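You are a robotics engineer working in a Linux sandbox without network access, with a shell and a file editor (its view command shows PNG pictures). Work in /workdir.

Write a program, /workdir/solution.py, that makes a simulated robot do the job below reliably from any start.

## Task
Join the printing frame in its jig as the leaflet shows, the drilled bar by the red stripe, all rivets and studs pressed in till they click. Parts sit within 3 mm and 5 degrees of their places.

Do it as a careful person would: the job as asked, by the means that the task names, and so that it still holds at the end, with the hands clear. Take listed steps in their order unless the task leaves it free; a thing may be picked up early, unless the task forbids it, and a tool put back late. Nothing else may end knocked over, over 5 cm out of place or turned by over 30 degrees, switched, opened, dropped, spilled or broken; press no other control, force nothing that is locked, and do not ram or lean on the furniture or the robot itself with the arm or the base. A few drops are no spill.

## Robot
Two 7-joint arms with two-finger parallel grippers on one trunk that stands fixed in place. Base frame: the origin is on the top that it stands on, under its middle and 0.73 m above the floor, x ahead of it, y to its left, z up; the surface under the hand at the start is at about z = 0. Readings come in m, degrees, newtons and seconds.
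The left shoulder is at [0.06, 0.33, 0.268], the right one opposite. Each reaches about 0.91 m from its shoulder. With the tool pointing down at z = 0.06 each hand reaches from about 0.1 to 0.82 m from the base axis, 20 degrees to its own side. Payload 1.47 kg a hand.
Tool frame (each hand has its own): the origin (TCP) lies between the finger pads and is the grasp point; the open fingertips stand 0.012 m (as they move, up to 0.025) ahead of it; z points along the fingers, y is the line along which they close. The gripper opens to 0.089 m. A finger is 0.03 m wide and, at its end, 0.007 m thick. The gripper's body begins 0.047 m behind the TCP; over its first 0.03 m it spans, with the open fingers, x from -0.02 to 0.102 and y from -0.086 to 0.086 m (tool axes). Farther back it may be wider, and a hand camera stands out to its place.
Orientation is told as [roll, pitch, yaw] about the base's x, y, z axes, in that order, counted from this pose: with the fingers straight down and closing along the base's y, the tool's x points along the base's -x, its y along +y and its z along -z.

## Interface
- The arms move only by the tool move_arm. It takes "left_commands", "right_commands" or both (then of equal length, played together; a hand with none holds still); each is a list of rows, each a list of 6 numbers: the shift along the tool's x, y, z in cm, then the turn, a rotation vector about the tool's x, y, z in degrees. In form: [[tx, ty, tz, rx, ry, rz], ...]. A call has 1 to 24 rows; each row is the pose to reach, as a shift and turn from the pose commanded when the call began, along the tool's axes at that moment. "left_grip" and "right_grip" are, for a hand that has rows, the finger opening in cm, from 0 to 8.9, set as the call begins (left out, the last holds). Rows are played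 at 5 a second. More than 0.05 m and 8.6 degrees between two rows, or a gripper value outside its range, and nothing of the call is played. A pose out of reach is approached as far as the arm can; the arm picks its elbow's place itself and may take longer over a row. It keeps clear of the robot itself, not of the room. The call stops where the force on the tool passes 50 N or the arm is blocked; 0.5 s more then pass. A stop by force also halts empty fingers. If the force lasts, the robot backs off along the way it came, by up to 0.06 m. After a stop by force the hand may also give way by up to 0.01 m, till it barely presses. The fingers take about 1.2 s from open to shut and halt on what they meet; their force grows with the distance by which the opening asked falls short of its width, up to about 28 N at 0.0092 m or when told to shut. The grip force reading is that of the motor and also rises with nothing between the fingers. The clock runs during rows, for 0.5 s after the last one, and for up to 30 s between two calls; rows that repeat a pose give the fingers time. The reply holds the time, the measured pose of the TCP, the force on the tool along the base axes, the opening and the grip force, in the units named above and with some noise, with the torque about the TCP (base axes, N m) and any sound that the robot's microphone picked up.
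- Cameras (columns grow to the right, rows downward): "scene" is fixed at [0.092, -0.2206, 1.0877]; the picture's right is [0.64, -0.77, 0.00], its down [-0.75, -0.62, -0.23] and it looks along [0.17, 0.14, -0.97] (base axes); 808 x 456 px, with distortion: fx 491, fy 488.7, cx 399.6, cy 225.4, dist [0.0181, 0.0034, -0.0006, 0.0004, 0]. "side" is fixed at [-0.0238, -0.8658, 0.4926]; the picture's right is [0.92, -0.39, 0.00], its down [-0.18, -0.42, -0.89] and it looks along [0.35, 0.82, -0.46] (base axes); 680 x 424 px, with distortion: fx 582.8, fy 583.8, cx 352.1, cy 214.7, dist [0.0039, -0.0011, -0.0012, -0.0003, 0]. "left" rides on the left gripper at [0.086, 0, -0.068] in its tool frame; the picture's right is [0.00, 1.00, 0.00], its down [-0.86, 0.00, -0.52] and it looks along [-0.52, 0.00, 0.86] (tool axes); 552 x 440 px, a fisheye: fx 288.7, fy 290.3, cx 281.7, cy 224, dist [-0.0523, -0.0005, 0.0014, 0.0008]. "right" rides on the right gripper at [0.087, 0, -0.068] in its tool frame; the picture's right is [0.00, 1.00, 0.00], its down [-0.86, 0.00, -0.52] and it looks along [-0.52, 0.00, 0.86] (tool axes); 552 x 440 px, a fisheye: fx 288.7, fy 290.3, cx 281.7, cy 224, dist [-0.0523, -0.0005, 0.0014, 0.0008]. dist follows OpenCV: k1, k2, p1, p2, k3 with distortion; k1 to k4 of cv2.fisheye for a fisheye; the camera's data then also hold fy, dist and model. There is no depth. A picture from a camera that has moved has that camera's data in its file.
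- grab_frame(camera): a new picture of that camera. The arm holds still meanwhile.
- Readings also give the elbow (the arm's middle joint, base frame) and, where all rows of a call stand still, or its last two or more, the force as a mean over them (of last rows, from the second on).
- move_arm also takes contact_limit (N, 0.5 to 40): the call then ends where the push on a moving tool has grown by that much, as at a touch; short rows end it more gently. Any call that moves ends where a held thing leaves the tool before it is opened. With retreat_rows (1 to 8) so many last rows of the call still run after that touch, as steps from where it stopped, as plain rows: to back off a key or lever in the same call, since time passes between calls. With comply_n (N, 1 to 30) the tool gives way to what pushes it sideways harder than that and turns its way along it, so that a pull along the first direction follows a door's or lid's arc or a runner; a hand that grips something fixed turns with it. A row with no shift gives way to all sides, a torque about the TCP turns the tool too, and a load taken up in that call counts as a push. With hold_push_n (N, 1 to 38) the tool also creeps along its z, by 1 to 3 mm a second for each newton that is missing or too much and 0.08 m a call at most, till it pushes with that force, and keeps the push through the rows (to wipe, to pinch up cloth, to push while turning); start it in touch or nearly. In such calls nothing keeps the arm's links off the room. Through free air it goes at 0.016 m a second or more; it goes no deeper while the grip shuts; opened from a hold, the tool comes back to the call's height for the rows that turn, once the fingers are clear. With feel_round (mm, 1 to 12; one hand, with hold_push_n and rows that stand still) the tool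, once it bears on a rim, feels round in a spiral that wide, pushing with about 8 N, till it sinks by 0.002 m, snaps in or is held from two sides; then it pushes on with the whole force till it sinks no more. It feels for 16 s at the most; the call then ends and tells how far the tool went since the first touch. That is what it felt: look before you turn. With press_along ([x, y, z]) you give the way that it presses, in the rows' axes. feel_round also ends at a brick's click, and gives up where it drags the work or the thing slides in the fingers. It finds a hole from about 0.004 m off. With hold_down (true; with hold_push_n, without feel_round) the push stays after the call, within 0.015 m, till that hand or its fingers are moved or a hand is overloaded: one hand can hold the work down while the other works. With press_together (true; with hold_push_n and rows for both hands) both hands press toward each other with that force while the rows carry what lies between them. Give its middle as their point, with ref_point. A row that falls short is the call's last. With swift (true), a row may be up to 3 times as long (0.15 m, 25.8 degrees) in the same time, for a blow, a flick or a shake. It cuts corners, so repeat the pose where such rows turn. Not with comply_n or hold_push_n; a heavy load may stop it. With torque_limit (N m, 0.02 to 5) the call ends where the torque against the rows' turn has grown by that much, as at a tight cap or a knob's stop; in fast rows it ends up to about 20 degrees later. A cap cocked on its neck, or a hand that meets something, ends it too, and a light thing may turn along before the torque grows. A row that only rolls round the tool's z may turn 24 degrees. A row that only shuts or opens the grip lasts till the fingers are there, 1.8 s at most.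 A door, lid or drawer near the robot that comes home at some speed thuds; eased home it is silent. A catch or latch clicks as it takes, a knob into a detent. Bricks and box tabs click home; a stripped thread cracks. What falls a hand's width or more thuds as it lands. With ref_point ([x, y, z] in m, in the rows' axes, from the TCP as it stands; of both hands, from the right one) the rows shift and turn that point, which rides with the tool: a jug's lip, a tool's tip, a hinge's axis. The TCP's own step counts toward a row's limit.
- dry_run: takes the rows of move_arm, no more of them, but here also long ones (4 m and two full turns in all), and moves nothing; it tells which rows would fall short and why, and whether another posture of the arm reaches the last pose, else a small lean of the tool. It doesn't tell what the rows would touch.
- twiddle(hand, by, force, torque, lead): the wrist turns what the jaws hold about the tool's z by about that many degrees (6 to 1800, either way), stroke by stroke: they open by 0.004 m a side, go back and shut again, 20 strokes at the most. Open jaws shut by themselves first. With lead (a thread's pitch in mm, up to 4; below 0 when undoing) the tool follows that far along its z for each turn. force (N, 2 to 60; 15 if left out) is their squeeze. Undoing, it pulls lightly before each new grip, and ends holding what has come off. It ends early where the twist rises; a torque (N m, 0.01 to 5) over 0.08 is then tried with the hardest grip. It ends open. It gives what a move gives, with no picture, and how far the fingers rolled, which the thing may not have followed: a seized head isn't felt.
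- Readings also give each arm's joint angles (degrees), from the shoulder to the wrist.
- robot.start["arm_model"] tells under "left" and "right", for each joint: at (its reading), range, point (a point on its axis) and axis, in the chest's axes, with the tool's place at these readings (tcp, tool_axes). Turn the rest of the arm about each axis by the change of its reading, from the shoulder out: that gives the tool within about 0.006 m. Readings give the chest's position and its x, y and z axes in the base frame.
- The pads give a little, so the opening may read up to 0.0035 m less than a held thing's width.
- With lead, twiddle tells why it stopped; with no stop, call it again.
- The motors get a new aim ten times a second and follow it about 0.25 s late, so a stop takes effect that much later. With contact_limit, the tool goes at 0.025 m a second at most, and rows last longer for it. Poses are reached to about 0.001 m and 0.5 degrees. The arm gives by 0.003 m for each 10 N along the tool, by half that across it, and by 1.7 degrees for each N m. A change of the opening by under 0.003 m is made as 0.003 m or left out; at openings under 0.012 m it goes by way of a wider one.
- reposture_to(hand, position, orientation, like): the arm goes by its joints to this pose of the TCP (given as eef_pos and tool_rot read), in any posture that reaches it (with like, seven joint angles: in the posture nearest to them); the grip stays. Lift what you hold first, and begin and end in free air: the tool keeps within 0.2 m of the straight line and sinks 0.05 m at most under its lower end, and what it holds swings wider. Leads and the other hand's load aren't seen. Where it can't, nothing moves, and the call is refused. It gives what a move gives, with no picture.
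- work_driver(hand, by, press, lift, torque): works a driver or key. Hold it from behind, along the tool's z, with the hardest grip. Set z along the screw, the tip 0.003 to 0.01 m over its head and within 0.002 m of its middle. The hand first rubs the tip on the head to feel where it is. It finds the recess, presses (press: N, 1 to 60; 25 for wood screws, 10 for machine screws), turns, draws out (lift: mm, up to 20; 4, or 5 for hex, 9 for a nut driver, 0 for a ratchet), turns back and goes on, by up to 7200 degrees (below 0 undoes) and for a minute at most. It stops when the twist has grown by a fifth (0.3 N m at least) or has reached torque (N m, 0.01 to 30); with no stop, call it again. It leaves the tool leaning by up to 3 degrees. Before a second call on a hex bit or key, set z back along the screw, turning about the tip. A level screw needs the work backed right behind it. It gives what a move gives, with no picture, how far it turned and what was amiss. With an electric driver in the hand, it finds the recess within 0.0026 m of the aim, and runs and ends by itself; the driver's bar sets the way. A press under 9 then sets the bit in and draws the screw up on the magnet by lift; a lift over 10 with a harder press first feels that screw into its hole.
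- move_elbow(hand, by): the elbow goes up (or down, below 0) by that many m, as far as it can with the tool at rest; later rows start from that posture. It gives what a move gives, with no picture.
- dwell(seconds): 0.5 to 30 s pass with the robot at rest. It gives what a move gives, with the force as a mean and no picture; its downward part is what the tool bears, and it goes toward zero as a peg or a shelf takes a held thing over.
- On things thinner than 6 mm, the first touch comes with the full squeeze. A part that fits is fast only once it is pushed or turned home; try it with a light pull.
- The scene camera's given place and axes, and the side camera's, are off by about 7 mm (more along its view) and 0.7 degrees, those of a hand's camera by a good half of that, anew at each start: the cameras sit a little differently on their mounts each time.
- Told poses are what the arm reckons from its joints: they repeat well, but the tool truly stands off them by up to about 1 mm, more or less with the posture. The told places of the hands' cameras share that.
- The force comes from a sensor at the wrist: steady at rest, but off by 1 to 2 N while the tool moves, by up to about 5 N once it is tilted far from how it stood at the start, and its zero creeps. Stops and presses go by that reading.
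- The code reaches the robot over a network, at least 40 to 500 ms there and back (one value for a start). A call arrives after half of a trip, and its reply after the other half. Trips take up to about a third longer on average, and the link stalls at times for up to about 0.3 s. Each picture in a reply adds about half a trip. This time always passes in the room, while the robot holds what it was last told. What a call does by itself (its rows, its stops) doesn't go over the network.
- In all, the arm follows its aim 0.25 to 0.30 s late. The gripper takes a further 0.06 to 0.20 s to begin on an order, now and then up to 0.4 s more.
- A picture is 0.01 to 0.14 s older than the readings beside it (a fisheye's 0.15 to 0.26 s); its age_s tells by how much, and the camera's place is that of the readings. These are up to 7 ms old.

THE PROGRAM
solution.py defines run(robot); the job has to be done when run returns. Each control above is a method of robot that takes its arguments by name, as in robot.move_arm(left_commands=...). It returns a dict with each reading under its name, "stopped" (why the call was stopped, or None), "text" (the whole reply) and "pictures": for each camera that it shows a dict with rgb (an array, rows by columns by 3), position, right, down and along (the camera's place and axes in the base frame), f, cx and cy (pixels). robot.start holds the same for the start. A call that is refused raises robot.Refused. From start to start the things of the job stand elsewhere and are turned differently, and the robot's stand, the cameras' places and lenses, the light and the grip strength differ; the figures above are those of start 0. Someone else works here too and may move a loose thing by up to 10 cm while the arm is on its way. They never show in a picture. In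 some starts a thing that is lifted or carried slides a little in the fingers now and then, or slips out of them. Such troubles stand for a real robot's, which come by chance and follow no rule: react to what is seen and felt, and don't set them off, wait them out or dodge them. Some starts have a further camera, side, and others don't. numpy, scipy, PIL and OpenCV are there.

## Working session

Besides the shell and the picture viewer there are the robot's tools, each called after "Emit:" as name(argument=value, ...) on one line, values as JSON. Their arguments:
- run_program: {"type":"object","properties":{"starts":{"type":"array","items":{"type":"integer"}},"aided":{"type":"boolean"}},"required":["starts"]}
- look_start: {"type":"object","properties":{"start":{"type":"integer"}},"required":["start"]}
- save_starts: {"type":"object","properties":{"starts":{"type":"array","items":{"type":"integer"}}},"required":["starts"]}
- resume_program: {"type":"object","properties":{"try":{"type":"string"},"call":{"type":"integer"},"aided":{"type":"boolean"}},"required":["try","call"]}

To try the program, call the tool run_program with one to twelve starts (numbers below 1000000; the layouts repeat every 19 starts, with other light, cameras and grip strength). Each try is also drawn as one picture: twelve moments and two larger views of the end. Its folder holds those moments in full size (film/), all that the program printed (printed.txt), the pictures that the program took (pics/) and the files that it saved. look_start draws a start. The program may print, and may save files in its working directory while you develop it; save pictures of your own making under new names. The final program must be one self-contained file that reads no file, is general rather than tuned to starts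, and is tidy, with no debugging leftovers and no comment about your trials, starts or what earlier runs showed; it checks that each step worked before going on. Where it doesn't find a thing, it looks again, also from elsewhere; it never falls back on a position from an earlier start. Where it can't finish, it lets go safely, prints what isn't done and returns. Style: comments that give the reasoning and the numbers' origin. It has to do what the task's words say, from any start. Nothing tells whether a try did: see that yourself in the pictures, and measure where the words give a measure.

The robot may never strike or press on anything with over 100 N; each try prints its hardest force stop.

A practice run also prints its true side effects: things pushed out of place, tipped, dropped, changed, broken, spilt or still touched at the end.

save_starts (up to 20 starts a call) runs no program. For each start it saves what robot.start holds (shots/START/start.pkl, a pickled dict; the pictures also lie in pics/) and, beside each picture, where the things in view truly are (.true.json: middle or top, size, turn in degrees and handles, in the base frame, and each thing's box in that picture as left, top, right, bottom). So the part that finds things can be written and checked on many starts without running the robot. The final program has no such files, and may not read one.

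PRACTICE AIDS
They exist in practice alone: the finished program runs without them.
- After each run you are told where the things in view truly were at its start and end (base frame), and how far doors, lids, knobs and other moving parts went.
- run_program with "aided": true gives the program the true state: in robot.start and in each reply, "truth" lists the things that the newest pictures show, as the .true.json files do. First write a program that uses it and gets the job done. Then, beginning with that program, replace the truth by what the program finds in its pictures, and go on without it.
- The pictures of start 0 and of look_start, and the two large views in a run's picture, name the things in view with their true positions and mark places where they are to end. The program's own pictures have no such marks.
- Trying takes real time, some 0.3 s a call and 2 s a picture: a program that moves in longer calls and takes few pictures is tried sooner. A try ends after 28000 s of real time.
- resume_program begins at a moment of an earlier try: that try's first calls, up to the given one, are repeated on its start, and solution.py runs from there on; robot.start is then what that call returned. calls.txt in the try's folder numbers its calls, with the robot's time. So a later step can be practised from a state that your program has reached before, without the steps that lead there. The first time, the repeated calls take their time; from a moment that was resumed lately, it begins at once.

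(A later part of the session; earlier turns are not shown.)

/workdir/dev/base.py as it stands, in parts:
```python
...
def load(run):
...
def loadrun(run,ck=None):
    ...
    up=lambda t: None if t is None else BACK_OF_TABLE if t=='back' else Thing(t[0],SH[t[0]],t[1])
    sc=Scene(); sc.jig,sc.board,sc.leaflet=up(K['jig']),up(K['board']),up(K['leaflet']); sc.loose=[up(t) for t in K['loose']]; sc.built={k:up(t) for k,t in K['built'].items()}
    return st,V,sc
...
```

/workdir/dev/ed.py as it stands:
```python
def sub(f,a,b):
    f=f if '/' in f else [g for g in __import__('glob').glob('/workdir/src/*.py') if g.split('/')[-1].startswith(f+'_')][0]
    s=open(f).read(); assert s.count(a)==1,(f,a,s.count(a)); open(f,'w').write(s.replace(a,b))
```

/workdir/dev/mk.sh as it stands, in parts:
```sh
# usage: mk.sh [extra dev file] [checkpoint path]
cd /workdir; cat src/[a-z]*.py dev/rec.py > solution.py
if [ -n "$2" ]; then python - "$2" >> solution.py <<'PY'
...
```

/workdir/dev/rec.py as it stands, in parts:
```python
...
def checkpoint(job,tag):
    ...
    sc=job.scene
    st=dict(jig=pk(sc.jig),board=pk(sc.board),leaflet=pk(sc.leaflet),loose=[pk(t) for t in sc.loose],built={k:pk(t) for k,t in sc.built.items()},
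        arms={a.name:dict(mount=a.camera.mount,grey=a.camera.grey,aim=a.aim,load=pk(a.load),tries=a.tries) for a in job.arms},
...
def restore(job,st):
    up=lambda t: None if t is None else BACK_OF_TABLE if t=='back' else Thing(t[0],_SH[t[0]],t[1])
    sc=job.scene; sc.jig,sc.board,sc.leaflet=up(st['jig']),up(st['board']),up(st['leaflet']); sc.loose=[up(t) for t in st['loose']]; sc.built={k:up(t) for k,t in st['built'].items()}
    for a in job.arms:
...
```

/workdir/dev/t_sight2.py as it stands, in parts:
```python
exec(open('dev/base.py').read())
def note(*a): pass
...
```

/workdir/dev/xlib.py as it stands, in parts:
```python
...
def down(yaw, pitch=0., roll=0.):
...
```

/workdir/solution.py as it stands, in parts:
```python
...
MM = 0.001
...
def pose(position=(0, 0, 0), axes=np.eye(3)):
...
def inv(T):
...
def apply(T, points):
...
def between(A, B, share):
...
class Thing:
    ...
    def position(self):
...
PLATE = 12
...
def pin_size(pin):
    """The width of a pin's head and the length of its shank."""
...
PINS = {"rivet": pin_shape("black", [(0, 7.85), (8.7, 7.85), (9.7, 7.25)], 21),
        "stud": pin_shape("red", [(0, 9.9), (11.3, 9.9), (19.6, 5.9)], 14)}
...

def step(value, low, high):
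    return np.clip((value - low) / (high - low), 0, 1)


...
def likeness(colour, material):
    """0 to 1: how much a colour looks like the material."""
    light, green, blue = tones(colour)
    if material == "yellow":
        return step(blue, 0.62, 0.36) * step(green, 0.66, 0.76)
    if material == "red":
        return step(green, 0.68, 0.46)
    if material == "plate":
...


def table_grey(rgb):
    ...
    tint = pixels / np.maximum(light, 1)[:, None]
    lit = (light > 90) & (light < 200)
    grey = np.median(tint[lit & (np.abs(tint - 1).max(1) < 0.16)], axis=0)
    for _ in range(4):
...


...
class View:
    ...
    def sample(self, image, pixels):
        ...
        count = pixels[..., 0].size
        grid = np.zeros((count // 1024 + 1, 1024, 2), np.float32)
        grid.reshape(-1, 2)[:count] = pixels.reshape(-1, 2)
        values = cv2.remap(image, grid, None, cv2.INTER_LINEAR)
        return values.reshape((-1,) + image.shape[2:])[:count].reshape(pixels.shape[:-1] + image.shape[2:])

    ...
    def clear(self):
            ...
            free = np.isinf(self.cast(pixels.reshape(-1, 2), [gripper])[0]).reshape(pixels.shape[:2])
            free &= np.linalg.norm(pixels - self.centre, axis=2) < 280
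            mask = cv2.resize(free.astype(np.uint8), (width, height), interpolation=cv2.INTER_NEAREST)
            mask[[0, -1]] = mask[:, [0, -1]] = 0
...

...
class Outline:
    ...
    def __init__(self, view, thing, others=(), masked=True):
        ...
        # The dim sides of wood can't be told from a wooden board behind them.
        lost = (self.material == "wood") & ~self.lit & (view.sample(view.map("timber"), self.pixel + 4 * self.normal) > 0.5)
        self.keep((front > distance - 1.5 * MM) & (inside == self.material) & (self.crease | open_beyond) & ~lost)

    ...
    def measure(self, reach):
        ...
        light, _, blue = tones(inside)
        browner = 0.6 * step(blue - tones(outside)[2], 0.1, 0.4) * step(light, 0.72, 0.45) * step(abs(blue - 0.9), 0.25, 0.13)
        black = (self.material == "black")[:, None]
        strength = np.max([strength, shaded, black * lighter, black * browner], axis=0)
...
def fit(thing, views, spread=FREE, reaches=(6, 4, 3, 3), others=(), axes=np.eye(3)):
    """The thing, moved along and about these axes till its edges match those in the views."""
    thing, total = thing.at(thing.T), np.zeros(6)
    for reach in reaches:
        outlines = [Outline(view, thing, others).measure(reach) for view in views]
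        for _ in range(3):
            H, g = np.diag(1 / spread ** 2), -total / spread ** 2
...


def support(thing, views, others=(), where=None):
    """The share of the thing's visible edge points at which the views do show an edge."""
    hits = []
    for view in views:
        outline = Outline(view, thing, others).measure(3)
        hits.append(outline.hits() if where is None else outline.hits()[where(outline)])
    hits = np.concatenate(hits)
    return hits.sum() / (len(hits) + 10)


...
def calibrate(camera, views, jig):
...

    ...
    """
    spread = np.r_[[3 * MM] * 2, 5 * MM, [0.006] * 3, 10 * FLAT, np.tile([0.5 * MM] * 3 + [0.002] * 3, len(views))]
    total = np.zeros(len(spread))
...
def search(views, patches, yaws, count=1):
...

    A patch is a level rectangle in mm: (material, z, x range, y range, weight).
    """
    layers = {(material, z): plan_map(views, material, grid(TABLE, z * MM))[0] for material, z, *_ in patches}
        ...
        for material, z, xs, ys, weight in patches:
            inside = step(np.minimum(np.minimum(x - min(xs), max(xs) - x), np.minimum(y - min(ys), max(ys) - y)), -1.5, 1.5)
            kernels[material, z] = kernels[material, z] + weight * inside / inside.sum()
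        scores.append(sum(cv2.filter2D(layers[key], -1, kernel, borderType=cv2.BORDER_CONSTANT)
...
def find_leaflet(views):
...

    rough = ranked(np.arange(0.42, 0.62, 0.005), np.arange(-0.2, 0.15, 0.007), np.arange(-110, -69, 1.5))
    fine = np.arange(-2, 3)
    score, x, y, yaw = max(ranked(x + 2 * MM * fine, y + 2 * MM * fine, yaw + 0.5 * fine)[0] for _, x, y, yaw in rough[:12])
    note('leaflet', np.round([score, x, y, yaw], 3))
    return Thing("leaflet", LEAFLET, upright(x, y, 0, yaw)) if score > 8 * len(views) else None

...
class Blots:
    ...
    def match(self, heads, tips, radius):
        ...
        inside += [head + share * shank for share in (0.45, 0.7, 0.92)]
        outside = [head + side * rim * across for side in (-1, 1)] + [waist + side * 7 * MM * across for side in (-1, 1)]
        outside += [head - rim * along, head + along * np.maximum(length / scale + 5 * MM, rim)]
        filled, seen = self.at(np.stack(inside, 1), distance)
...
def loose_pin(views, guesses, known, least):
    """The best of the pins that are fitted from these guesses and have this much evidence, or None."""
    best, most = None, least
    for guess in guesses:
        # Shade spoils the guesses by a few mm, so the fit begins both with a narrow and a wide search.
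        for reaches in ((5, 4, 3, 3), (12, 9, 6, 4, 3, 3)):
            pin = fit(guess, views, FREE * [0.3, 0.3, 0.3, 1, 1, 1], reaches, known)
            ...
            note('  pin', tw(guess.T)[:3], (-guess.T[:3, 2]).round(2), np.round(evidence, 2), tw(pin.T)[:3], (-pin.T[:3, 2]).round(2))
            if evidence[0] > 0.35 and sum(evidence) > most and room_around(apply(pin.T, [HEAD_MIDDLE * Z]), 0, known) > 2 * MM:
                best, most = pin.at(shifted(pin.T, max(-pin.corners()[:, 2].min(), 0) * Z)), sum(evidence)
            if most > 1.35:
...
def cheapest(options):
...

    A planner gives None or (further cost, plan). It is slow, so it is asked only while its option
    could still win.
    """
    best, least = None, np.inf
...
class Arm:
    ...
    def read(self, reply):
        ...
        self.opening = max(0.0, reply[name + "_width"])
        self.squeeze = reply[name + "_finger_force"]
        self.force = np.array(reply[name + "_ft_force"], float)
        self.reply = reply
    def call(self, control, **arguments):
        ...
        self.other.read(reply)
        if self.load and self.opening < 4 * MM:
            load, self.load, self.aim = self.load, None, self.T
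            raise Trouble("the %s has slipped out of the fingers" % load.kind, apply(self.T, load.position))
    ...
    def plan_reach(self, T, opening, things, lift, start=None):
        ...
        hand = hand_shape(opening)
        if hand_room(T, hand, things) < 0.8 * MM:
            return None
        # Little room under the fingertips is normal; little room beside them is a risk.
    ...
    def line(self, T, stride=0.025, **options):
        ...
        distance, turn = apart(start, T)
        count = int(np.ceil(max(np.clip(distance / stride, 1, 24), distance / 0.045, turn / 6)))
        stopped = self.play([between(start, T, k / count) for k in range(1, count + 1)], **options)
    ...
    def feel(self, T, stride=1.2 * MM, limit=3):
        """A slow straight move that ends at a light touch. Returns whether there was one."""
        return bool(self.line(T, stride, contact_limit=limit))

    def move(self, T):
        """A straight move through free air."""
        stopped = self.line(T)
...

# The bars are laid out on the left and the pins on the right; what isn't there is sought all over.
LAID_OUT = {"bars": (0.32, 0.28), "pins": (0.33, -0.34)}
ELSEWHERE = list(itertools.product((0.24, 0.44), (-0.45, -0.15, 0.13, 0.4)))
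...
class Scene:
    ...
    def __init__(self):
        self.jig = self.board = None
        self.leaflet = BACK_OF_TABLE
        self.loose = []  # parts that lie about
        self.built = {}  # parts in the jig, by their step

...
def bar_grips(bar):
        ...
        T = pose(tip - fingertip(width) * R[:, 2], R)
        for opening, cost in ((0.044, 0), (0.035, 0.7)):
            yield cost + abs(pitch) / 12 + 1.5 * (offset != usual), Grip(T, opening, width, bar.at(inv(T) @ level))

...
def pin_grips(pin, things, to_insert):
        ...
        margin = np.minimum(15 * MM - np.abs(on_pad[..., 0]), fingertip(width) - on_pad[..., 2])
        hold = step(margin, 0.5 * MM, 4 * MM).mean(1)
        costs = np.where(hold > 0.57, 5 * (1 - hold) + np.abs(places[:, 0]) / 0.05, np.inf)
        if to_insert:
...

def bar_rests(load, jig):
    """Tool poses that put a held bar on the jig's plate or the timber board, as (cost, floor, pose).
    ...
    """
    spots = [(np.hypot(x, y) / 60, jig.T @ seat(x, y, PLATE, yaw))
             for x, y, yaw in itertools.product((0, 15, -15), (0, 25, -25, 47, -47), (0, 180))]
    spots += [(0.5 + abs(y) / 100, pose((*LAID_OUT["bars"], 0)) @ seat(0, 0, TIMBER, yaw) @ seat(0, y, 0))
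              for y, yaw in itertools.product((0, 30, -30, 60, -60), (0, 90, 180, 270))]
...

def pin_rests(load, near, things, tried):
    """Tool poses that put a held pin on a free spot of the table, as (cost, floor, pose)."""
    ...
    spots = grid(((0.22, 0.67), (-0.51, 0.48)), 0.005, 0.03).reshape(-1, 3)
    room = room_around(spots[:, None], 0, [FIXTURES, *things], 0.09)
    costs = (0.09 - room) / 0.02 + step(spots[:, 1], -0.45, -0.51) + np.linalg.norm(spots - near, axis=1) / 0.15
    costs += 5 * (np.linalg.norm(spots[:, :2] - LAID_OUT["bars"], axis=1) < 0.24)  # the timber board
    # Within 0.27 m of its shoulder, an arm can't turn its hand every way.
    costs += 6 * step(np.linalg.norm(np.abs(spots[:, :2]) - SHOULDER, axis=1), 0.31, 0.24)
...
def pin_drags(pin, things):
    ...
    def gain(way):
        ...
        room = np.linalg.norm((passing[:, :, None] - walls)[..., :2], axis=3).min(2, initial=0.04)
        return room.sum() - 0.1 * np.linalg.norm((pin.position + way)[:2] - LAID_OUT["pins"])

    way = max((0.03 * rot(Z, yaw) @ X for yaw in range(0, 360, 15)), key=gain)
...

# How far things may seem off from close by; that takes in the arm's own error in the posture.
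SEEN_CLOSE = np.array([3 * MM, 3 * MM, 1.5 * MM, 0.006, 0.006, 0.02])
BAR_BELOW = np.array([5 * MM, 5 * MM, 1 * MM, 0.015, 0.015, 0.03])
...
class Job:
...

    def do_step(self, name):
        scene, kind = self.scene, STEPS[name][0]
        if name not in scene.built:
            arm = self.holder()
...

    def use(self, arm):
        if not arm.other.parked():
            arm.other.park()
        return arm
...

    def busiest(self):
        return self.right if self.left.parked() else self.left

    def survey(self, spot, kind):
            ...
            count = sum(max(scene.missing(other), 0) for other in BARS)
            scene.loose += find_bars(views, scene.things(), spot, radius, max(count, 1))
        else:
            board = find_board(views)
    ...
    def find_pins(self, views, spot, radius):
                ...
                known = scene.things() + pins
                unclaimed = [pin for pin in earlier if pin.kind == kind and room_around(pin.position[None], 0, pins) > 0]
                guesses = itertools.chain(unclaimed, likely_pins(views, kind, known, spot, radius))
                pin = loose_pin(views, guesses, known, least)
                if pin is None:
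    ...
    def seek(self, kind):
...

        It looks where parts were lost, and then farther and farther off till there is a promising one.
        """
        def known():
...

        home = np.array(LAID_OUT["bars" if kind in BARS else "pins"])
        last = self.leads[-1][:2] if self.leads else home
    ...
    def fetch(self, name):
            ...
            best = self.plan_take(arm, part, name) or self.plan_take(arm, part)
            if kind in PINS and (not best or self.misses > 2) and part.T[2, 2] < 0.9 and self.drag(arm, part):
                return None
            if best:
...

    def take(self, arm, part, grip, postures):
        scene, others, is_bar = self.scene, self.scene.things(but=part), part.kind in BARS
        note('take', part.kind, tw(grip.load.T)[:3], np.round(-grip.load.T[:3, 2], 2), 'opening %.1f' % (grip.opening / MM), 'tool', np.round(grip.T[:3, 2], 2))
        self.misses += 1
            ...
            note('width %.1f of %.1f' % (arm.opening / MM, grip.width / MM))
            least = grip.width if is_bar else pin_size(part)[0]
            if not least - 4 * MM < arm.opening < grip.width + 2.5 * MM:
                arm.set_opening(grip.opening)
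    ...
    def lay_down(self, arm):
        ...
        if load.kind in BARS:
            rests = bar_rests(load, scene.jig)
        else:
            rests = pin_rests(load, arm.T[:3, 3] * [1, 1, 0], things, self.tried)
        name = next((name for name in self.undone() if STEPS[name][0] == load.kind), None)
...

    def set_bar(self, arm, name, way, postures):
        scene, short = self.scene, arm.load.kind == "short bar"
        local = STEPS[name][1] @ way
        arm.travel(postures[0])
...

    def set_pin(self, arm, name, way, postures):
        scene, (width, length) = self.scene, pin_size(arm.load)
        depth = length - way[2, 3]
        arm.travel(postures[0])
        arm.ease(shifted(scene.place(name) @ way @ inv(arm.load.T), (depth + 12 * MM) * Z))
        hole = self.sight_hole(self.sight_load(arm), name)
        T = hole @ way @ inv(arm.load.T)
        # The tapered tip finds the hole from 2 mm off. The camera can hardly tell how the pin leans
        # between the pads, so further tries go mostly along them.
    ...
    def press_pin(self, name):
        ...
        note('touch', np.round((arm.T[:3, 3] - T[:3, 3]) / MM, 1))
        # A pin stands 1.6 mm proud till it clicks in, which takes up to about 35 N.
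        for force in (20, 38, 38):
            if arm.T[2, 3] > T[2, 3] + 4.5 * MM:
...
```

```bash
cd /workdir && mkdir -p v/src_backup_7 && cp src/*.py v/src_backup_7/ && cat src/c_kin.py; python - <<'E'
import json,glob
for f in sorted(glob.glob('/workdir/shots/*/pics/*scene.true.json'))[:3]:
    for t in json.load(open(f))['things']:
        if 'timber' in t['name']: print(t)
E
```

```text
# ---------------------------------------------------------------------------
# The arms: kinematics and the room that they take up
# ---------------------------------------------------------------------------

# Links as robot.start["arm_model"] gives them with all joints at zero. The joints then turn
# about z, y, z, y, z, y, z; the left arm counts the turns about z the other way.
UPPER_ARM = np.array([0.0525, 0, 0.293])
FOREARM = np.array([-0.0775, 0, 0.3425])
WRIST_TO_TCP = np.array([-0.076, 0, 0.2468])
FLANGE_TO_TOOL = np.diag([-1.0, -1.0, 1.0])

# Balls that cover the right arm's links, as the fixed cameras show them: (joint whose frame
# carries the ball, x, y, z, radius). The left arm is its mirror image.
LINK_BALLS = np.array(
    [(1, 0, y, 0, 0.07) for y in (-0.05, 0.05)]
    + [(2, 0, 0, z, 0.065) for z in (0.1, 0.17, 0.24)]
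    + [(3, 0, y, 0, 0.064) for y in (-0.07, -0.03, 0.02)]
    + [(3, -0.06, -0.04, 0.05, 0.065), (3, -0.0775, 0, 0.1, 0.06), (3, -0.0775, 0, 0.16, 0.055)]
    + [(4, 0, -0.045, -0.13, 0.04), (4, 0, -0.085, -0.07, 0.04), (4, 0, -0.085, 0, 0.045)]
    + [(4, 0, y, 0, 0.048) for y in (-0.04, 0.01)]
    + [(5, -0.076, 0, z, 0.048) for z in (-0.035, 0.01, 0.06)]
    + [(6, 0, 0, 0.11, 0.043)])


def turns(axis, radians):
    """A stack of rotations about y (axis 1) or z (axis 2)."""
    i, j = (2, 0) if axis == 1 else (0, 1)
    R = np.zeros(np.shape(radians) + (3, 3))
    R[..., axis, axis] = 1
    R[..., i, i] = R[..., j, j] = np.cos(radians)
    R[..., j, i] = np.sin(radians)
    R[..., i, j] = -np.sin(radians)
    return R


class Linkage:
    """One arm's joints. Postures are rows of seven angles in degrees, as the robot reads them."""

    def __init__(self, start, hand):
        model = start["arm_model"][hand]
        self.shoulder = np.array(model["point"][0]) + start["chest position"]
        self.limits = np.array(model["range"])
        self.sign = np.array([-1, 1, -1, 1, -1, 1, -1]) if hand == "left" else np.ones(7)

    def frames(self, q):
        """Origin and axes of each joint's frame, for a stack of postures."""
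        q = np.radians(np.atleast_2d(q) * self.sign)
        R, axes = np.eye(3), []
        for i in range(7):
            R = R @ turns(2 - i % 2, q[:, i])
            axes.append(R)
        shoulder = np.tile(self.shoulder, (len(q), 1))
        elbow = shoulder + axes[2] @ UPPER_ARM
        wrist = elbow + axes[3] @ FOREARM
        origins = [shoulder] * 3 + [elbow, wrist, wrist, wrist + axes[5][:, :, 0] * WRIST_TO_TCP[0]]
        return np.stack(origins, 1), np.stack(axes, 1)

    def tools(self, q):
        origins, axes = self.frames(q)
        T = np.tile(np.eye(4), (len(origins), 1, 1))
        T[:, :3, 3] = origins[:, 5] + axes[:, 5] @ WRIST_TO_TCP
        T[:, :3, :3] = axes[:, 6] @ FLANGE_TO_TOOL
        return T

    def balls(self, q):
        origins, axes = self.frames(q)
        k = LINK_BALLS[:, 0].astype(int)
        mirrored = LINK_BALLS[:, 1:4] * [1, self.sign[0], 1]
        return origins[:, k] + np.einsum("nkij,kj->nki", axes[:, k], mirrored)

    def slack(self, q):
        """Degrees left to the nearest joint limit."""
        return np.minimum(q - self.limits[:, 0], self.limits[:, 1] - q).min(-1)

    def postures(self, T):
        """Postures that reach the tool pose T: the last joint is swept and the others follow."""
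        q7 = np.radians(np.arange(-174, 175, 1.5))
        R6 = T[:3, :3] @ FLANGE_TO_TOOL @ turns(2, -q7)
        reach = T[:3, 3] - R6 @ WRIST_TO_TCP - self.shoulder
        a, b = np.linalg.norm(UPPER_ARM), np.linalg.norm(FOREARM)
        bend = ((reach ** 2).sum(1) - a * a - b * b) / (2 * a * b)
        q4 = np.arccos(np.clip(bend, -1, 1)) + np.radians(angle(UPPER_ARM, FOREARM))
        R4 = turns(1, q4)
        # The elbow swings round the line from shoulder to wrist till the axes of the fifth
        # and the sixth joint are square to each other.
        line, local_line = unit(reach), unit(UPPER_ARM + R4 @ FOREARM)
        local_across = np.cross(Y, local_line)
        along, across = (R4[:, :, 2] * local_line).sum(1), (R4[:, :, 2] * local_across).sum(1)
        slant = (R6[:, :, 1] * line).sum(1)
        side = R6[:, :, 1] - slant[:, None] * line
        swing = -along * slant / (across * np.linalg.norm(side, axis=1) + 1e-12)
        possible = (np.abs(bend) < 0.97) & (np.abs(swing) <= 1)
        local = np.stack([local_line, local_across, np.cross(local_line, local_across)], 1)
        found = []
        for way in (1, -1):
            sine = way * np.sqrt(np.clip(1 - swing ** 2, 0, 1))
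            n = swing[:, None] * unit(side) + sine[:, None] * np.cross(line, unit(side))
            R3 = np.stack([line, n, np.cross(line, n)], 2) @ local
            rest = np.swapaxes(R3 @ R4, 1, 2) @ R6
            q5, q6 = np.arctan2(-rest[:, 0, 1], rest[:, 1, 1]), np.arctan2(-rest[:, 2, 0], rest[:, 2, 2])
            for lean in (1, -1):
                q1 = np.arctan2(lean * R3[:, 1, 2], lean * R3[:, 0, 2])
                q2 = lean * np.arccos(np.clip(R3[:, 2, 2], -1, 1))
                q3 = np.arctan2(lean * R3[:, 2, 1], -lean * R3[:, 2, 0])
                found.append(np.column_stack([q1, q2, q3, q4, q5, q6, q7])[possible])
        q = np.degrees(np.vstack(found)) * self.sign
        return q[self.slack(q) > 0]

    def follow(self, q, T):
        """The posture at T that the least joint motion leads to from q, as in a row of move_arm."""
        q = np.array(q, float)
        for _ in range(30):
            origins, axes = (part[0] for part in self.frames(q))
            tcp = origins[5] + axes[5] @ WRIST_TO_TCP
            turn = Rotation.from_matrix(T[:3, :3] @ (axes[6] @ FLANGE_TO_TOOL).T).as_rotvec()
            error = np.r_[T[:3, 3] - tcp, 0.3 * turn]
            if np.linalg.norm(error) < 0.1 * MM:
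                return q
            spin = np.array([axes[i][:, 2 - i % 2] for i in range(7)])
            J = np.vstack([np.cross(spin, tcp - origins).T, 0.3 * spin.T])
            step = J.T @ np.linalg.solve(J @ J.T + 1e-4 * np.eye(6), error)
            q += np.degrees(step * min(1, 0.15 / np.abs(step).max())) * self.sign
        return None
{'name': 'timber board', 'centre': [0.312, 0.293, 0.009], 'size': [0.23, 0.28, 0.017], 'yaw': -92.0, 'tilt': 0, 'foot_top_z': [0.0, 0.017], 'box': [216, 44, 370, 190]}
{'name': 'timber board', 'centre': [0.31, 0.24, 0.009], 'size': [0.23, 0.28, 0.017], 'yaw': -84.0, 'tilt': 0, 'foot_top_z': [0.0, 0.017], 'box': [146, 210, 321, 407]}
{'name': 'timber board', 'centre': [0.373, 0.242, 0.009], 'size': [0.23, 0.28, 0.017], 'yaw': -92.0, 'tilt': 0, 'foot_top_z': [0.0, 0.017], 'box': [151, 178, 293, 350]}
```

```bash
cd /workdir && python - <<'E'
exec(open('dev/ed.py').read())
sub('f','''        self.leaflet = BACK_OF_TABLE
''','''        self.leaflet = BACK_OF_TABLE
        self.timber = None  # the middle of the bars as they were first seen, on the timber board
''')
sub('g','''            scene.loose += find_bars(views, scene.things(), spot, radius, max(count, 1))
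''','''            bars = find_bars(views, scene.things(), spot, radius, max(count, 1))
            scene.loose += bars
            if bars and scene.timber is None:
                scene.timber = np.mean([bar.position for bar in bars], axis=0) * [1, 1, 0]
''')
sub('g','bar_rests(load, scene.jig)','bar_rests(load, scene)')
sub('g','pin_rests(load, arm.T[:3, 3] * [1, 1, 0], things, self.tried)','pin_rests(load, scene, arm.T[:3, 3] * [1, 1, 0], self.tried)')
sub('ff','def bar_rests(load, jig):','def bar_rests(load, scene):')
sub('ff','jig.T @ seat(x, y, PLATE, yaw))','scene.jig.T @ seat(x, y, PLATE, yaw))')
sub('ff','pose((*LAID_OUT["bars"], 0)) @','pose(scene.timber) @')
sub('ff','def pin_rests(load, near, things, tried):','def pin_rests(load, scene, near, tried):')
sub('ff','[FIXTURES, *things], 0.09)','[FIXTURES, *scene.things()], 0.09)')
sub('ff','''    costs += 5 * (np.linalg.norm(spots[:, :2] - LAID_OUT["bars"], axis=1) < 0.24)  # the timber board
''','''    costs += 5 * (np.linalg.norm(spots - scene.timber, axis=1) < 0.24)  # that board is 230 x 280 mm
''')
sub('ff','''        return room.sum() - 0.1 * np.linalg.norm((pin.position + way)[:2] - LAID_OUT["pins"])
''','''        return room.sum() - 0.1 * np.linalg.norm((pin.position + way)[:2] - SIDES["pins"])
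''')
sub('f','''# The bars are laid out on the left and the pins on the right; what isn't there is sought all over.
LAID_OUT = {''','''# The search for bars begins on the left and that for pins on the right, and goes on all over the table.
SIDES = {''')
sub('g','LAID_OUT["bars" if','SIDES["bars" if')
sub('g','''        It looks where parts were lost, and then farther and farther off till there is a promising one.
''','''        It looks where parts were lost, and farther and farther off while none is known. It also does
        that when the known ones have come to their fourth failure: they may be something else.
''')
sub('e','''        self.squeeze = reply[name + "_finger_force"]
''','')
s=open('dev/rec.py').read()
s=s.replace("st=dict(jig=pk(sc.jig),","st=dict(timber=sc.timber,jig=pk(sc.jig),").replace("sc=job.scene; sc.jig,","sc=job.scene; sc.timber=st.get('timber',np.array([.32,.28,0])); sc.jig,")
open('dev/rec.py','w').write(s)
s=open('dev/base.py').read()
s=s.replace("sc=Scene(); sc.jig,","sc=Scene(); sc.timber=K.get('timber',np.array([.32,.28,0])); sc.jig,")
open('dev/base.py','w').write(s)
E
grep -n "LAID_OUT\|\.force\|squeeze" src/*.py | cut -c1-140
cat > dev/final.py <<'E'
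import glob,re
s=''.join(open(f).read() for f in sorted(glob.glob('/workdir/src/[a-z]*.py')))
s=''.join(l for l in s.splitlines(True) if not re.match(r'\s*(note|checkpoint)\(',l))
head=open('/workdir/dev/head.txt').read()
open('/workdir/solution.py','w').write(head+s)
print(len(s.splitlines()),'lines; longest',max(map(len,s.splitlines())))
E
python -m pyflakes --version; python -m pycodestyle --version; python -m vulture --version
```

```text
src/e_room.py:146:        self.force = np.array(reply[name + "_ft_force"], float)
src/g_job.py:618:                note('stirred', np.round((arm.T[:3, 3] - T[:3, 3]) / MM, 1), arm.force)
src/g_job.py:621:            note('pressed', force, bool(clicked), np.round((arm.T[:3, 3] - T[:3, 3]) / MM, 1), arm.force)
python3.13: No module named pyflakes
python3.13: No module named pycodestyle
python3.13: No module named vulture
```

```bash
cd /workdir && python - <<'E'
exec(open('dev/ed.py').read())
sub('e','''        self.force = np.array(reply[name + "_ft_force"], float)
''','')
s=open('src/g_job.py').read().replace(', arm.force)',')'); open('src/g_job.py','w').write(s)
E
cat > dev/head.txt <<'E'
"""Joins the printing frame in its jig, in the order that the leaflet shows: the drilled long bar by the
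red stripe, the plain long bar, the two short bars, four rivets at the corners, two studs in the drilled bar.

Everything is measured with the hands' cameras, by fitting the edges of known shapes to the pictures. Each
part is looked at before it is taken, in the fingers, and in its place; the last millimetres go by touch. A
part that lies badly for its purpose is first laid down elsewhere. After any trouble the hand backs off,
the work is looked over, and the job goes on from what is seen.
"""
E
python dev/final.py; awk 'length>120 {print FILENAME": "FNR": "length}' solution.py; cat > dev/unused.py <<'E'
import ast,collections
t=ast.parse(open('/workdir/solution.py').read())
loads=collections.Counter()
for n in ast.walk(t):
    if isinstance(n,ast.Name) and isinstance(n.ctx,ast.Load): loads[n.id]+=1
    if isinstance(n,ast.Attribute) and isinstance(n.ctx,ast.Load): loads[n.attr]+=1
for n in ast.walk(t):
    if isinstance(n,(ast.FunctionDef,ast.ClassDef)) and not loads[n.name] and not n.name.startswith('__'): print('def',n.name)
    if isinstance(n,ast.Attribute) and isinstance(n.ctx,ast.Store) and not loads[n.attr]: print('attr',n.attr)
    if isinstance(n,(ast.Import,ast.ImportFrom)):
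        for a in n.names:
            if not loads[a.asname or a.name]: print('import',a.name)
for n in t.body:
    if isinstance(n,ast.Assign):
        for x in ast.walk(n.targets[0]):
            if isinstance(x,ast.Name) and not loads[x.id]: print('const',x.id)
import builtins
top={x.id for n in t.body if isinstance(n,ast.Assign) for x in ast.walk(n.targets[0]) if isinstance(x,ast.Name)}|{n.name for n in t.body if isinstance(n,(ast.FunctionDef,ast.ClassDef))}|{a.asname or a.name for n in t.body if isinstance(n,(ast.Import,ast.ImportFrom)) for a in n.names}|set(dir(builtins))
def fns(b):
    for n in b:
        if isinstance(n,ast.FunctionDef): yield n
        if isinstance(n,ast.ClassDef): yield from fns(n.body)
for f in fns(t.body):
    L={n.id for n in ast.walk(f) if isinstance(n,ast.Name) and isinstance(n.ctx,ast.Load)}
    S={n.id for n in ast.walk(f) if isinstance(n,ast.Name) and isinstance(n.ctx,ast.Store)}|{n.arg for n in ast.walk(f) if isinstance(n,ast.arg)}|{n.name for n in ast.walk(f) if isinstance(n,(ast.FunctionDef,ast.ExceptHandler)) and n is not f and n.name}
    if S-L-{'_','self'}: print('local',f.name,S-L-{'_','self'})
    if L-S-top: print('UNDEFINED',f.name,L-S-top)
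    if (S&top)-set(dir(builtins)): print('shadows',f.name,(S&top)-set(dir(builtins)))
E
python dev/unused.py
```

```text
2233 lines; longest 127
solution.py: 553: 124
solution.py: 603: 126
solution.py: 755: 124
solution.py: 814: 124
solution.py: 909: 121
solution.py: 988: 127
solution.py: 1811: 121
def run
shadows follow {'step'}
shadows sample {'grid'}
shadows set_pin {'hole'}
```

```bash
cd /workdir && sed -n '553p;603p;755p;814p;909p;988p;1811p' solution.py && python - <<'E'
exec(open('dev/ed.py').read())
# shadows
sub('c','''            step = J.T @ np.linalg.solve(J @ J.T + 1e-4 * np.eye(6), error)
            q += np.degrees(step * min(1, 0.15 / np.abs(step).max())) * self.sign
''','''            change = J.T @ np.linalg.solve(J @ J.T + 1e-4 * np.eye(6), error)
            q += np.degrees(change * min(1, 0.15 / np.abs(change).max())) * self.sign
''')
sub('c','''            error = np.r_[T[:3, 3] - tcp, 0.3 * turn]
''','''            error = np.r_[T[:3, 3] - tcp, 0.3 * turn]  # a turn counts as at the hand's length, 0.3 m
''')
sub('c','''        possible = (np.abs(bend) < 0.97) & (np.abs(swing) <= 1)
''','''        possible = (np.abs(bend) < 0.97) & (np.abs(swing) <= 1)  # the elbow stays 14 degrees short of straight
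''')
sub('d','''        grid = np.zeros((count // 1024 + 1, 1024, 2), np.float32)
        grid.reshape(-1, 2)[:count] = pixels.reshape(-1, 2)
        values = cv2.remap(image, grid, None, cv2.INTER_LINEAR)
''','''        block = np.zeros((count // 1024 + 1, 1024, 2), np.float32)  # remap takes no very long rows
        block.reshape(-1, 2)[:count] = pixels.reshape(-1, 2)
        values = cv2.remap(image, block, None, cv2.INTER_LINEAR)
''')
sub('g','''        hole = self.sight_hole(self.sight_load(arm), name)
        T = hole @ way @ inv(arm.load.T)
''','''        mouth = self.sight_hole(self.sight_load(arm), name)
        T = mouth @ way @ inv(arm.load.T)
''')
# long lines
sub('d','''        lost = (self.material == "wood") & ~self.lit & (view.sample(view.map("timber"), self.pixel + 4 * self.normal) > 0.5)
''','''        on_timber = view.sample(view.map("timber"), self.pixel + 4 * self.normal) > 0.5
        lost = (self.material == "wood") & ~self.lit & on_timber
''')
sub('d','''        browner = 0.6 * step(blue - tones(outside)[2], 0.1, 0.4) * step(light, 0.72, 0.45) * step(abs(blue - 0.9), 0.25, 0.13)
''','''        dark_grey = step(light, 0.72, 0.45) * step(abs(blue - 0.9), 0.25, 0.13)
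        browner = 0.6 * step(blue - tones(outside)[2], 0.1, 0.4) * dark_grey
''')
sub('dd','''            inside = step(np.minimum(np.minimum(x - min(xs), max(xs) - x), np.minimum(y - min(ys), max(ys) - y)), -1.5, 1.5)
''','''            inside = step(np.min([x - min(xs), max(xs) - x, y - min(ys), max(ys) - y], axis=0), -1.5, 1.5)
''')
sub('dd','''    score, x, y, yaw = max(ranked(x + 2 * MM * fine, y + 2 * MM * fine, yaw + 0.5 * fine)[0] for _, x, y, yaw in rough[:12])
''','''    score, x, y, yaw = max(ranked(x + 2 * MM * fine, y + 2 * MM * fine, yaw + 0.5 * fine)[0]
                           for _, x, y, yaw in rough[:12])
''')
sub('dd','''        outside = [head + side * rim * across for side in (-1, 1)] + [waist + side * 7 * MM * across for side in (-1, 1)]
''','''        outside = [at + side * by * across for at, by in ((head, rim), (waist, 7 * MM)) for side in (-1, 1)]
''')
sub('dd','''            if evidence[0] > 0.35 and sum(evidence) > most and room_around(apply(pin.T, [HEAD_MIDDLE * Z]), 0, known) > 2 * MM:
''','''            separate = room_around(apply(pin.T, [HEAD_MIDDLE * Z]), 0, known) > 2 * MM
            if separate and evidence[0] > 0.35 and sum(evidence) > most:
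''')
sub('g','''                unclaimed = [pin for pin in earlier if pin.kind == kind and room_around(pin.position[None], 0, pins) > 0]
''','''                unclaimed = [pin for pin in earlier
                             if pin.kind == kind and room_around(pin.position[None], 0, pins) > 0]
''')
# reasoning and the numbers' origin
sub('d','''def step(value, low, high):
    return''','''def step(value, low, high):
    """A soft threshold: 0 at `low`, 1 at `high`."""
    return''')
sub('d','''    """0 to 1: how much a colour looks like the material."""
''','''    """0 to 1: how much a colour looks like the material.

    Each threshold spans the gap between the material's tones, in light and in shade, and those of
    the material that is most like it. "timber" is any wood; "wood" is the light one of the bars.
    """
''')
sub('d','''    lit = (light > 90) & (light < 200)
''','''    lit = (light > 90) & (light < 200)  # neither the black fingers nor the white arms
''')
sub('d','''            free &= np.linalg.norm(pixels - self.centre, axis=2) < 280
''','''            free &= np.linalg.norm(pixels - self.centre, axis=2) < 280  # where the picture fades to black
''')
sub('d','''    """The thing, moved along and about these axes till its edges match those in the views."""
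''','''    """The thing, moved along and about these axes till its edges match those in the views.

    The search for edges narrows from reach to reach (pixels), and stray edges lose their weight.
    """
''')
sub('d','''    """The share of the thing's visible edge points at which the views do show an edge."""
''','''    """The share of the thing's visible edge points at which the views do show an edge.

    A thing in plain view gets 0.6 to 0.9, and a wrong guess seldom over 0.3; a rivet in shade or
    between the black fingers gets half as much. The limits that callers ask for lie between. Ten
    points are added to the count, so that a few chance hits prove nothing.
    """
''')
sub('d','''    spread = np.r_[[3 * MM] * 2, 5 * MM,''','''    # Unknowns: the mount (the manual's errors), the jig, and a slip for each picture.
    spread = np.r_[[3 * MM] * 2, 5 * MM,''')
sub('dd','''    A patch is a level rectangle in mm: (material, z, x range, y range, weight).
''','''    A patch is a level rectangle in mm: (material, z, x range, y range, weight). The weights of a
    pattern add up to about 1, the score of a perfect match; those below 0 ask for a clear margin.
''')
sub('dd','''    rough = ranked(np.arange(0.42''','''    # It stands between the jig and the wall. Of the 40 edge points in a view, a fifth must show.
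    rough = ranked(np.arange(0.42''')
sub('dd','''    """The best of the pins that are fitted from these guesses and have this much evidence, or None."""
''','''    """The best of the pins that are fitted from these guesses and have this much evidence, or None.

    Head and shank together give 1.2 to 1.7 in good light; blots that only look like a pin, below 1.
    """
''')
sub('e','''    A planner gives None or (further cost, plan). It is slow, so it is asked only while its option
    could still win.
''','''    Costs weigh drawbacks against each other: 1 is a slight one, 3 a last resort. A planner gives None
    or (further cost, plan). It is slow, so it is asked only while its option could still win.
''')
sub('e','''        if self.load and self.opening < 4 * MM:
''','''        if self.load and self.opening < 4 * MM:  # less than a shank, the thinnest thing to hold
''')
sub('e','''        count = int(np.ceil(max(np.clip(distance''','''        # A call has 24 rows at most, each within 50 mm and 8.6 degrees of the last.
        count = int(np.ceil(max(np.clip(distance''')
sub('e','''        """A slow straight move that ends at a light touch. Returns whether there was one."""
''','''        """A slow straight move that ends at a light touch. Returns whether there was one.

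        3 N is just above the sensor's error in motion. A stop comes 0.25 s late, a good stride on.
        """
''')
sub('e','''        if hand_room(T, hand, things) < 0.8 * MM:
''','''        if hand_room(T, hand, things) < 0.8 * MM:  # about what the arm and the pictures may be off by
''')
sub('g','''# How far things may seem off from close by; that takes in the arm's own error in the posture.
''','''# How far things may seem off from close by, along (m) and about (rad) x, y and z. That takes in the arm's
# own error of 1 mm and 0.5 degrees, and the ways in which each is free to move where it is.
''')
sub('g','''            least = grip.width if is_bar else pin_size(part)[0]
''','''            least = grip.width if is_bar else pin_size(part)[0]  # the pads give by up to 3.5 mm
''')
sub('g','''        if kind in PINS and (not best or''','''        if kind in PINS and (not best or''') if False else None
sub('g','''            if kind in PINS and (not best or self.misses > 2) and part.T[2, 2] < 0.9 and self.drag(arm, part):
''','''            stuck = kind in PINS and part.T[2, 2] < 0.9 and (not best or self.misses > 2)
            if stuck and self.drag(arm, part):
''')
sub('g','''    def take(self, arm, part, grip, postures):
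''','''    def take(self, arm, part, grip, postures):
        """Takes a part, after a last look from above in case it has been moved meanwhile."""
''')
sub('g','''    def do_step(self, name):
''','''    def do_step(self, name):
        """One attempt at a step. A part that can't be put in as it is held, or has failed twice, is laid down."""
''')
sub('g','''    def set_bar(self, arm, name, way, postures):
''','''    def set_bar(self, arm, name, way, postures):
        """Lays the held bar in its place. It is measured twice on the way down, as it may slide."""
''')
sub('g','''    def set_pin(self, arm, name, way, postures):
''','''    def set_pin(self, arm, name, way, postures):
        """Puts the held pin into its hole as far as the fingers allow, and lets it drop the rest."""
''')
sub('g','''    def use(self, arm):
''','''    def use(self, arm):
        """Only one arm works at a time, while the other waits at its own side."""
''')
sub('g','''    def busiest(self):
''','''    def busiest(self):
        """The arm that is over the table already."""
''')
sub('g','''        # A pin stands 1.6 mm proud till it clicks in, which takes up to about 35 N.
''','''        # A pin stands 1.6 mm proud till it clicks in, which takes 5 to 35 N; 38 N is the most on offer.
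''')
sub('ff','''        for opening, cost in ((0.044, 0), (0.035, 0.7)):
''','''        for opening, cost in ((0.044, 0), (0.035, 0.7)):  # 9 mm of play on each side, or half of it
''')
sub('ff','''        hold = step(margin, 0.5 * MM, 4 * MM).mean(1)
''','''        hold = step(margin, 0.5 * MM, 4 * MM).mean(1)  # with little over half on the pads, a pin pops out
''')
E
python dev/final.py; awk 'length>120 {print FILENAME": "FNR": "length}' solution.py; python dev/unused.py; grep -n -i "trial\|start [0-9]\|run \|earlier\|note\|debug" solution.py
```

```text
        lost = (self.material == "wood") & ~self.lit & (view.sample(view.map("timber"), self.pixel + 4 * self.normal) > 0.5)
        browner = 0.6 * step(blue - tones(outside)[2], 0.1, 0.4) * step(light, 0.72, 0.45) * step(abs(blue - 0.9), 0.25, 0.13)
            inside = step(np.minimum(np.minimum(x - min(xs), max(xs) - x), np.minimum(y - min(ys), max(ys) - y)), -1.5, 1.5)
    score, x, y, yaw = max(ranked(x + 2 * MM * fine, y + 2 * MM * fine, yaw + 0.5 * fine)[0] for _, x, y, yaw in rough[:12])
        outside = [head + side * rim * across for side in (-1, 1)] + [waist + side * 7 * MM * across for side in (-1, 1)]
            if evidence[0] > 0.35 and sum(evidence) > most and room_around(apply(pin.T, [HEAD_MIDDLE * Z]), 0, known) > 2 * MM:
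                unclaimed = [pin for pin in earlier if pin.kind == kind and room_around(pin.position[None], 0, pins) > 0]
2269 lines; longest 119
def run
1833:        earlier = scene.forget(PINS, spot, radius)
1842:                unclaimed = [pin for pin in earlier
```

```bash
cd /workdir && sh dev/mk.sh && mkdir -p v/src_backup_8 && cp src/*.py v/src_backup_8/ && df -h /workdir | tail -1 && du -sh runs
```

```text
/dev/vda        252G  6.6G   75G   9% /
5.0G	runs
```

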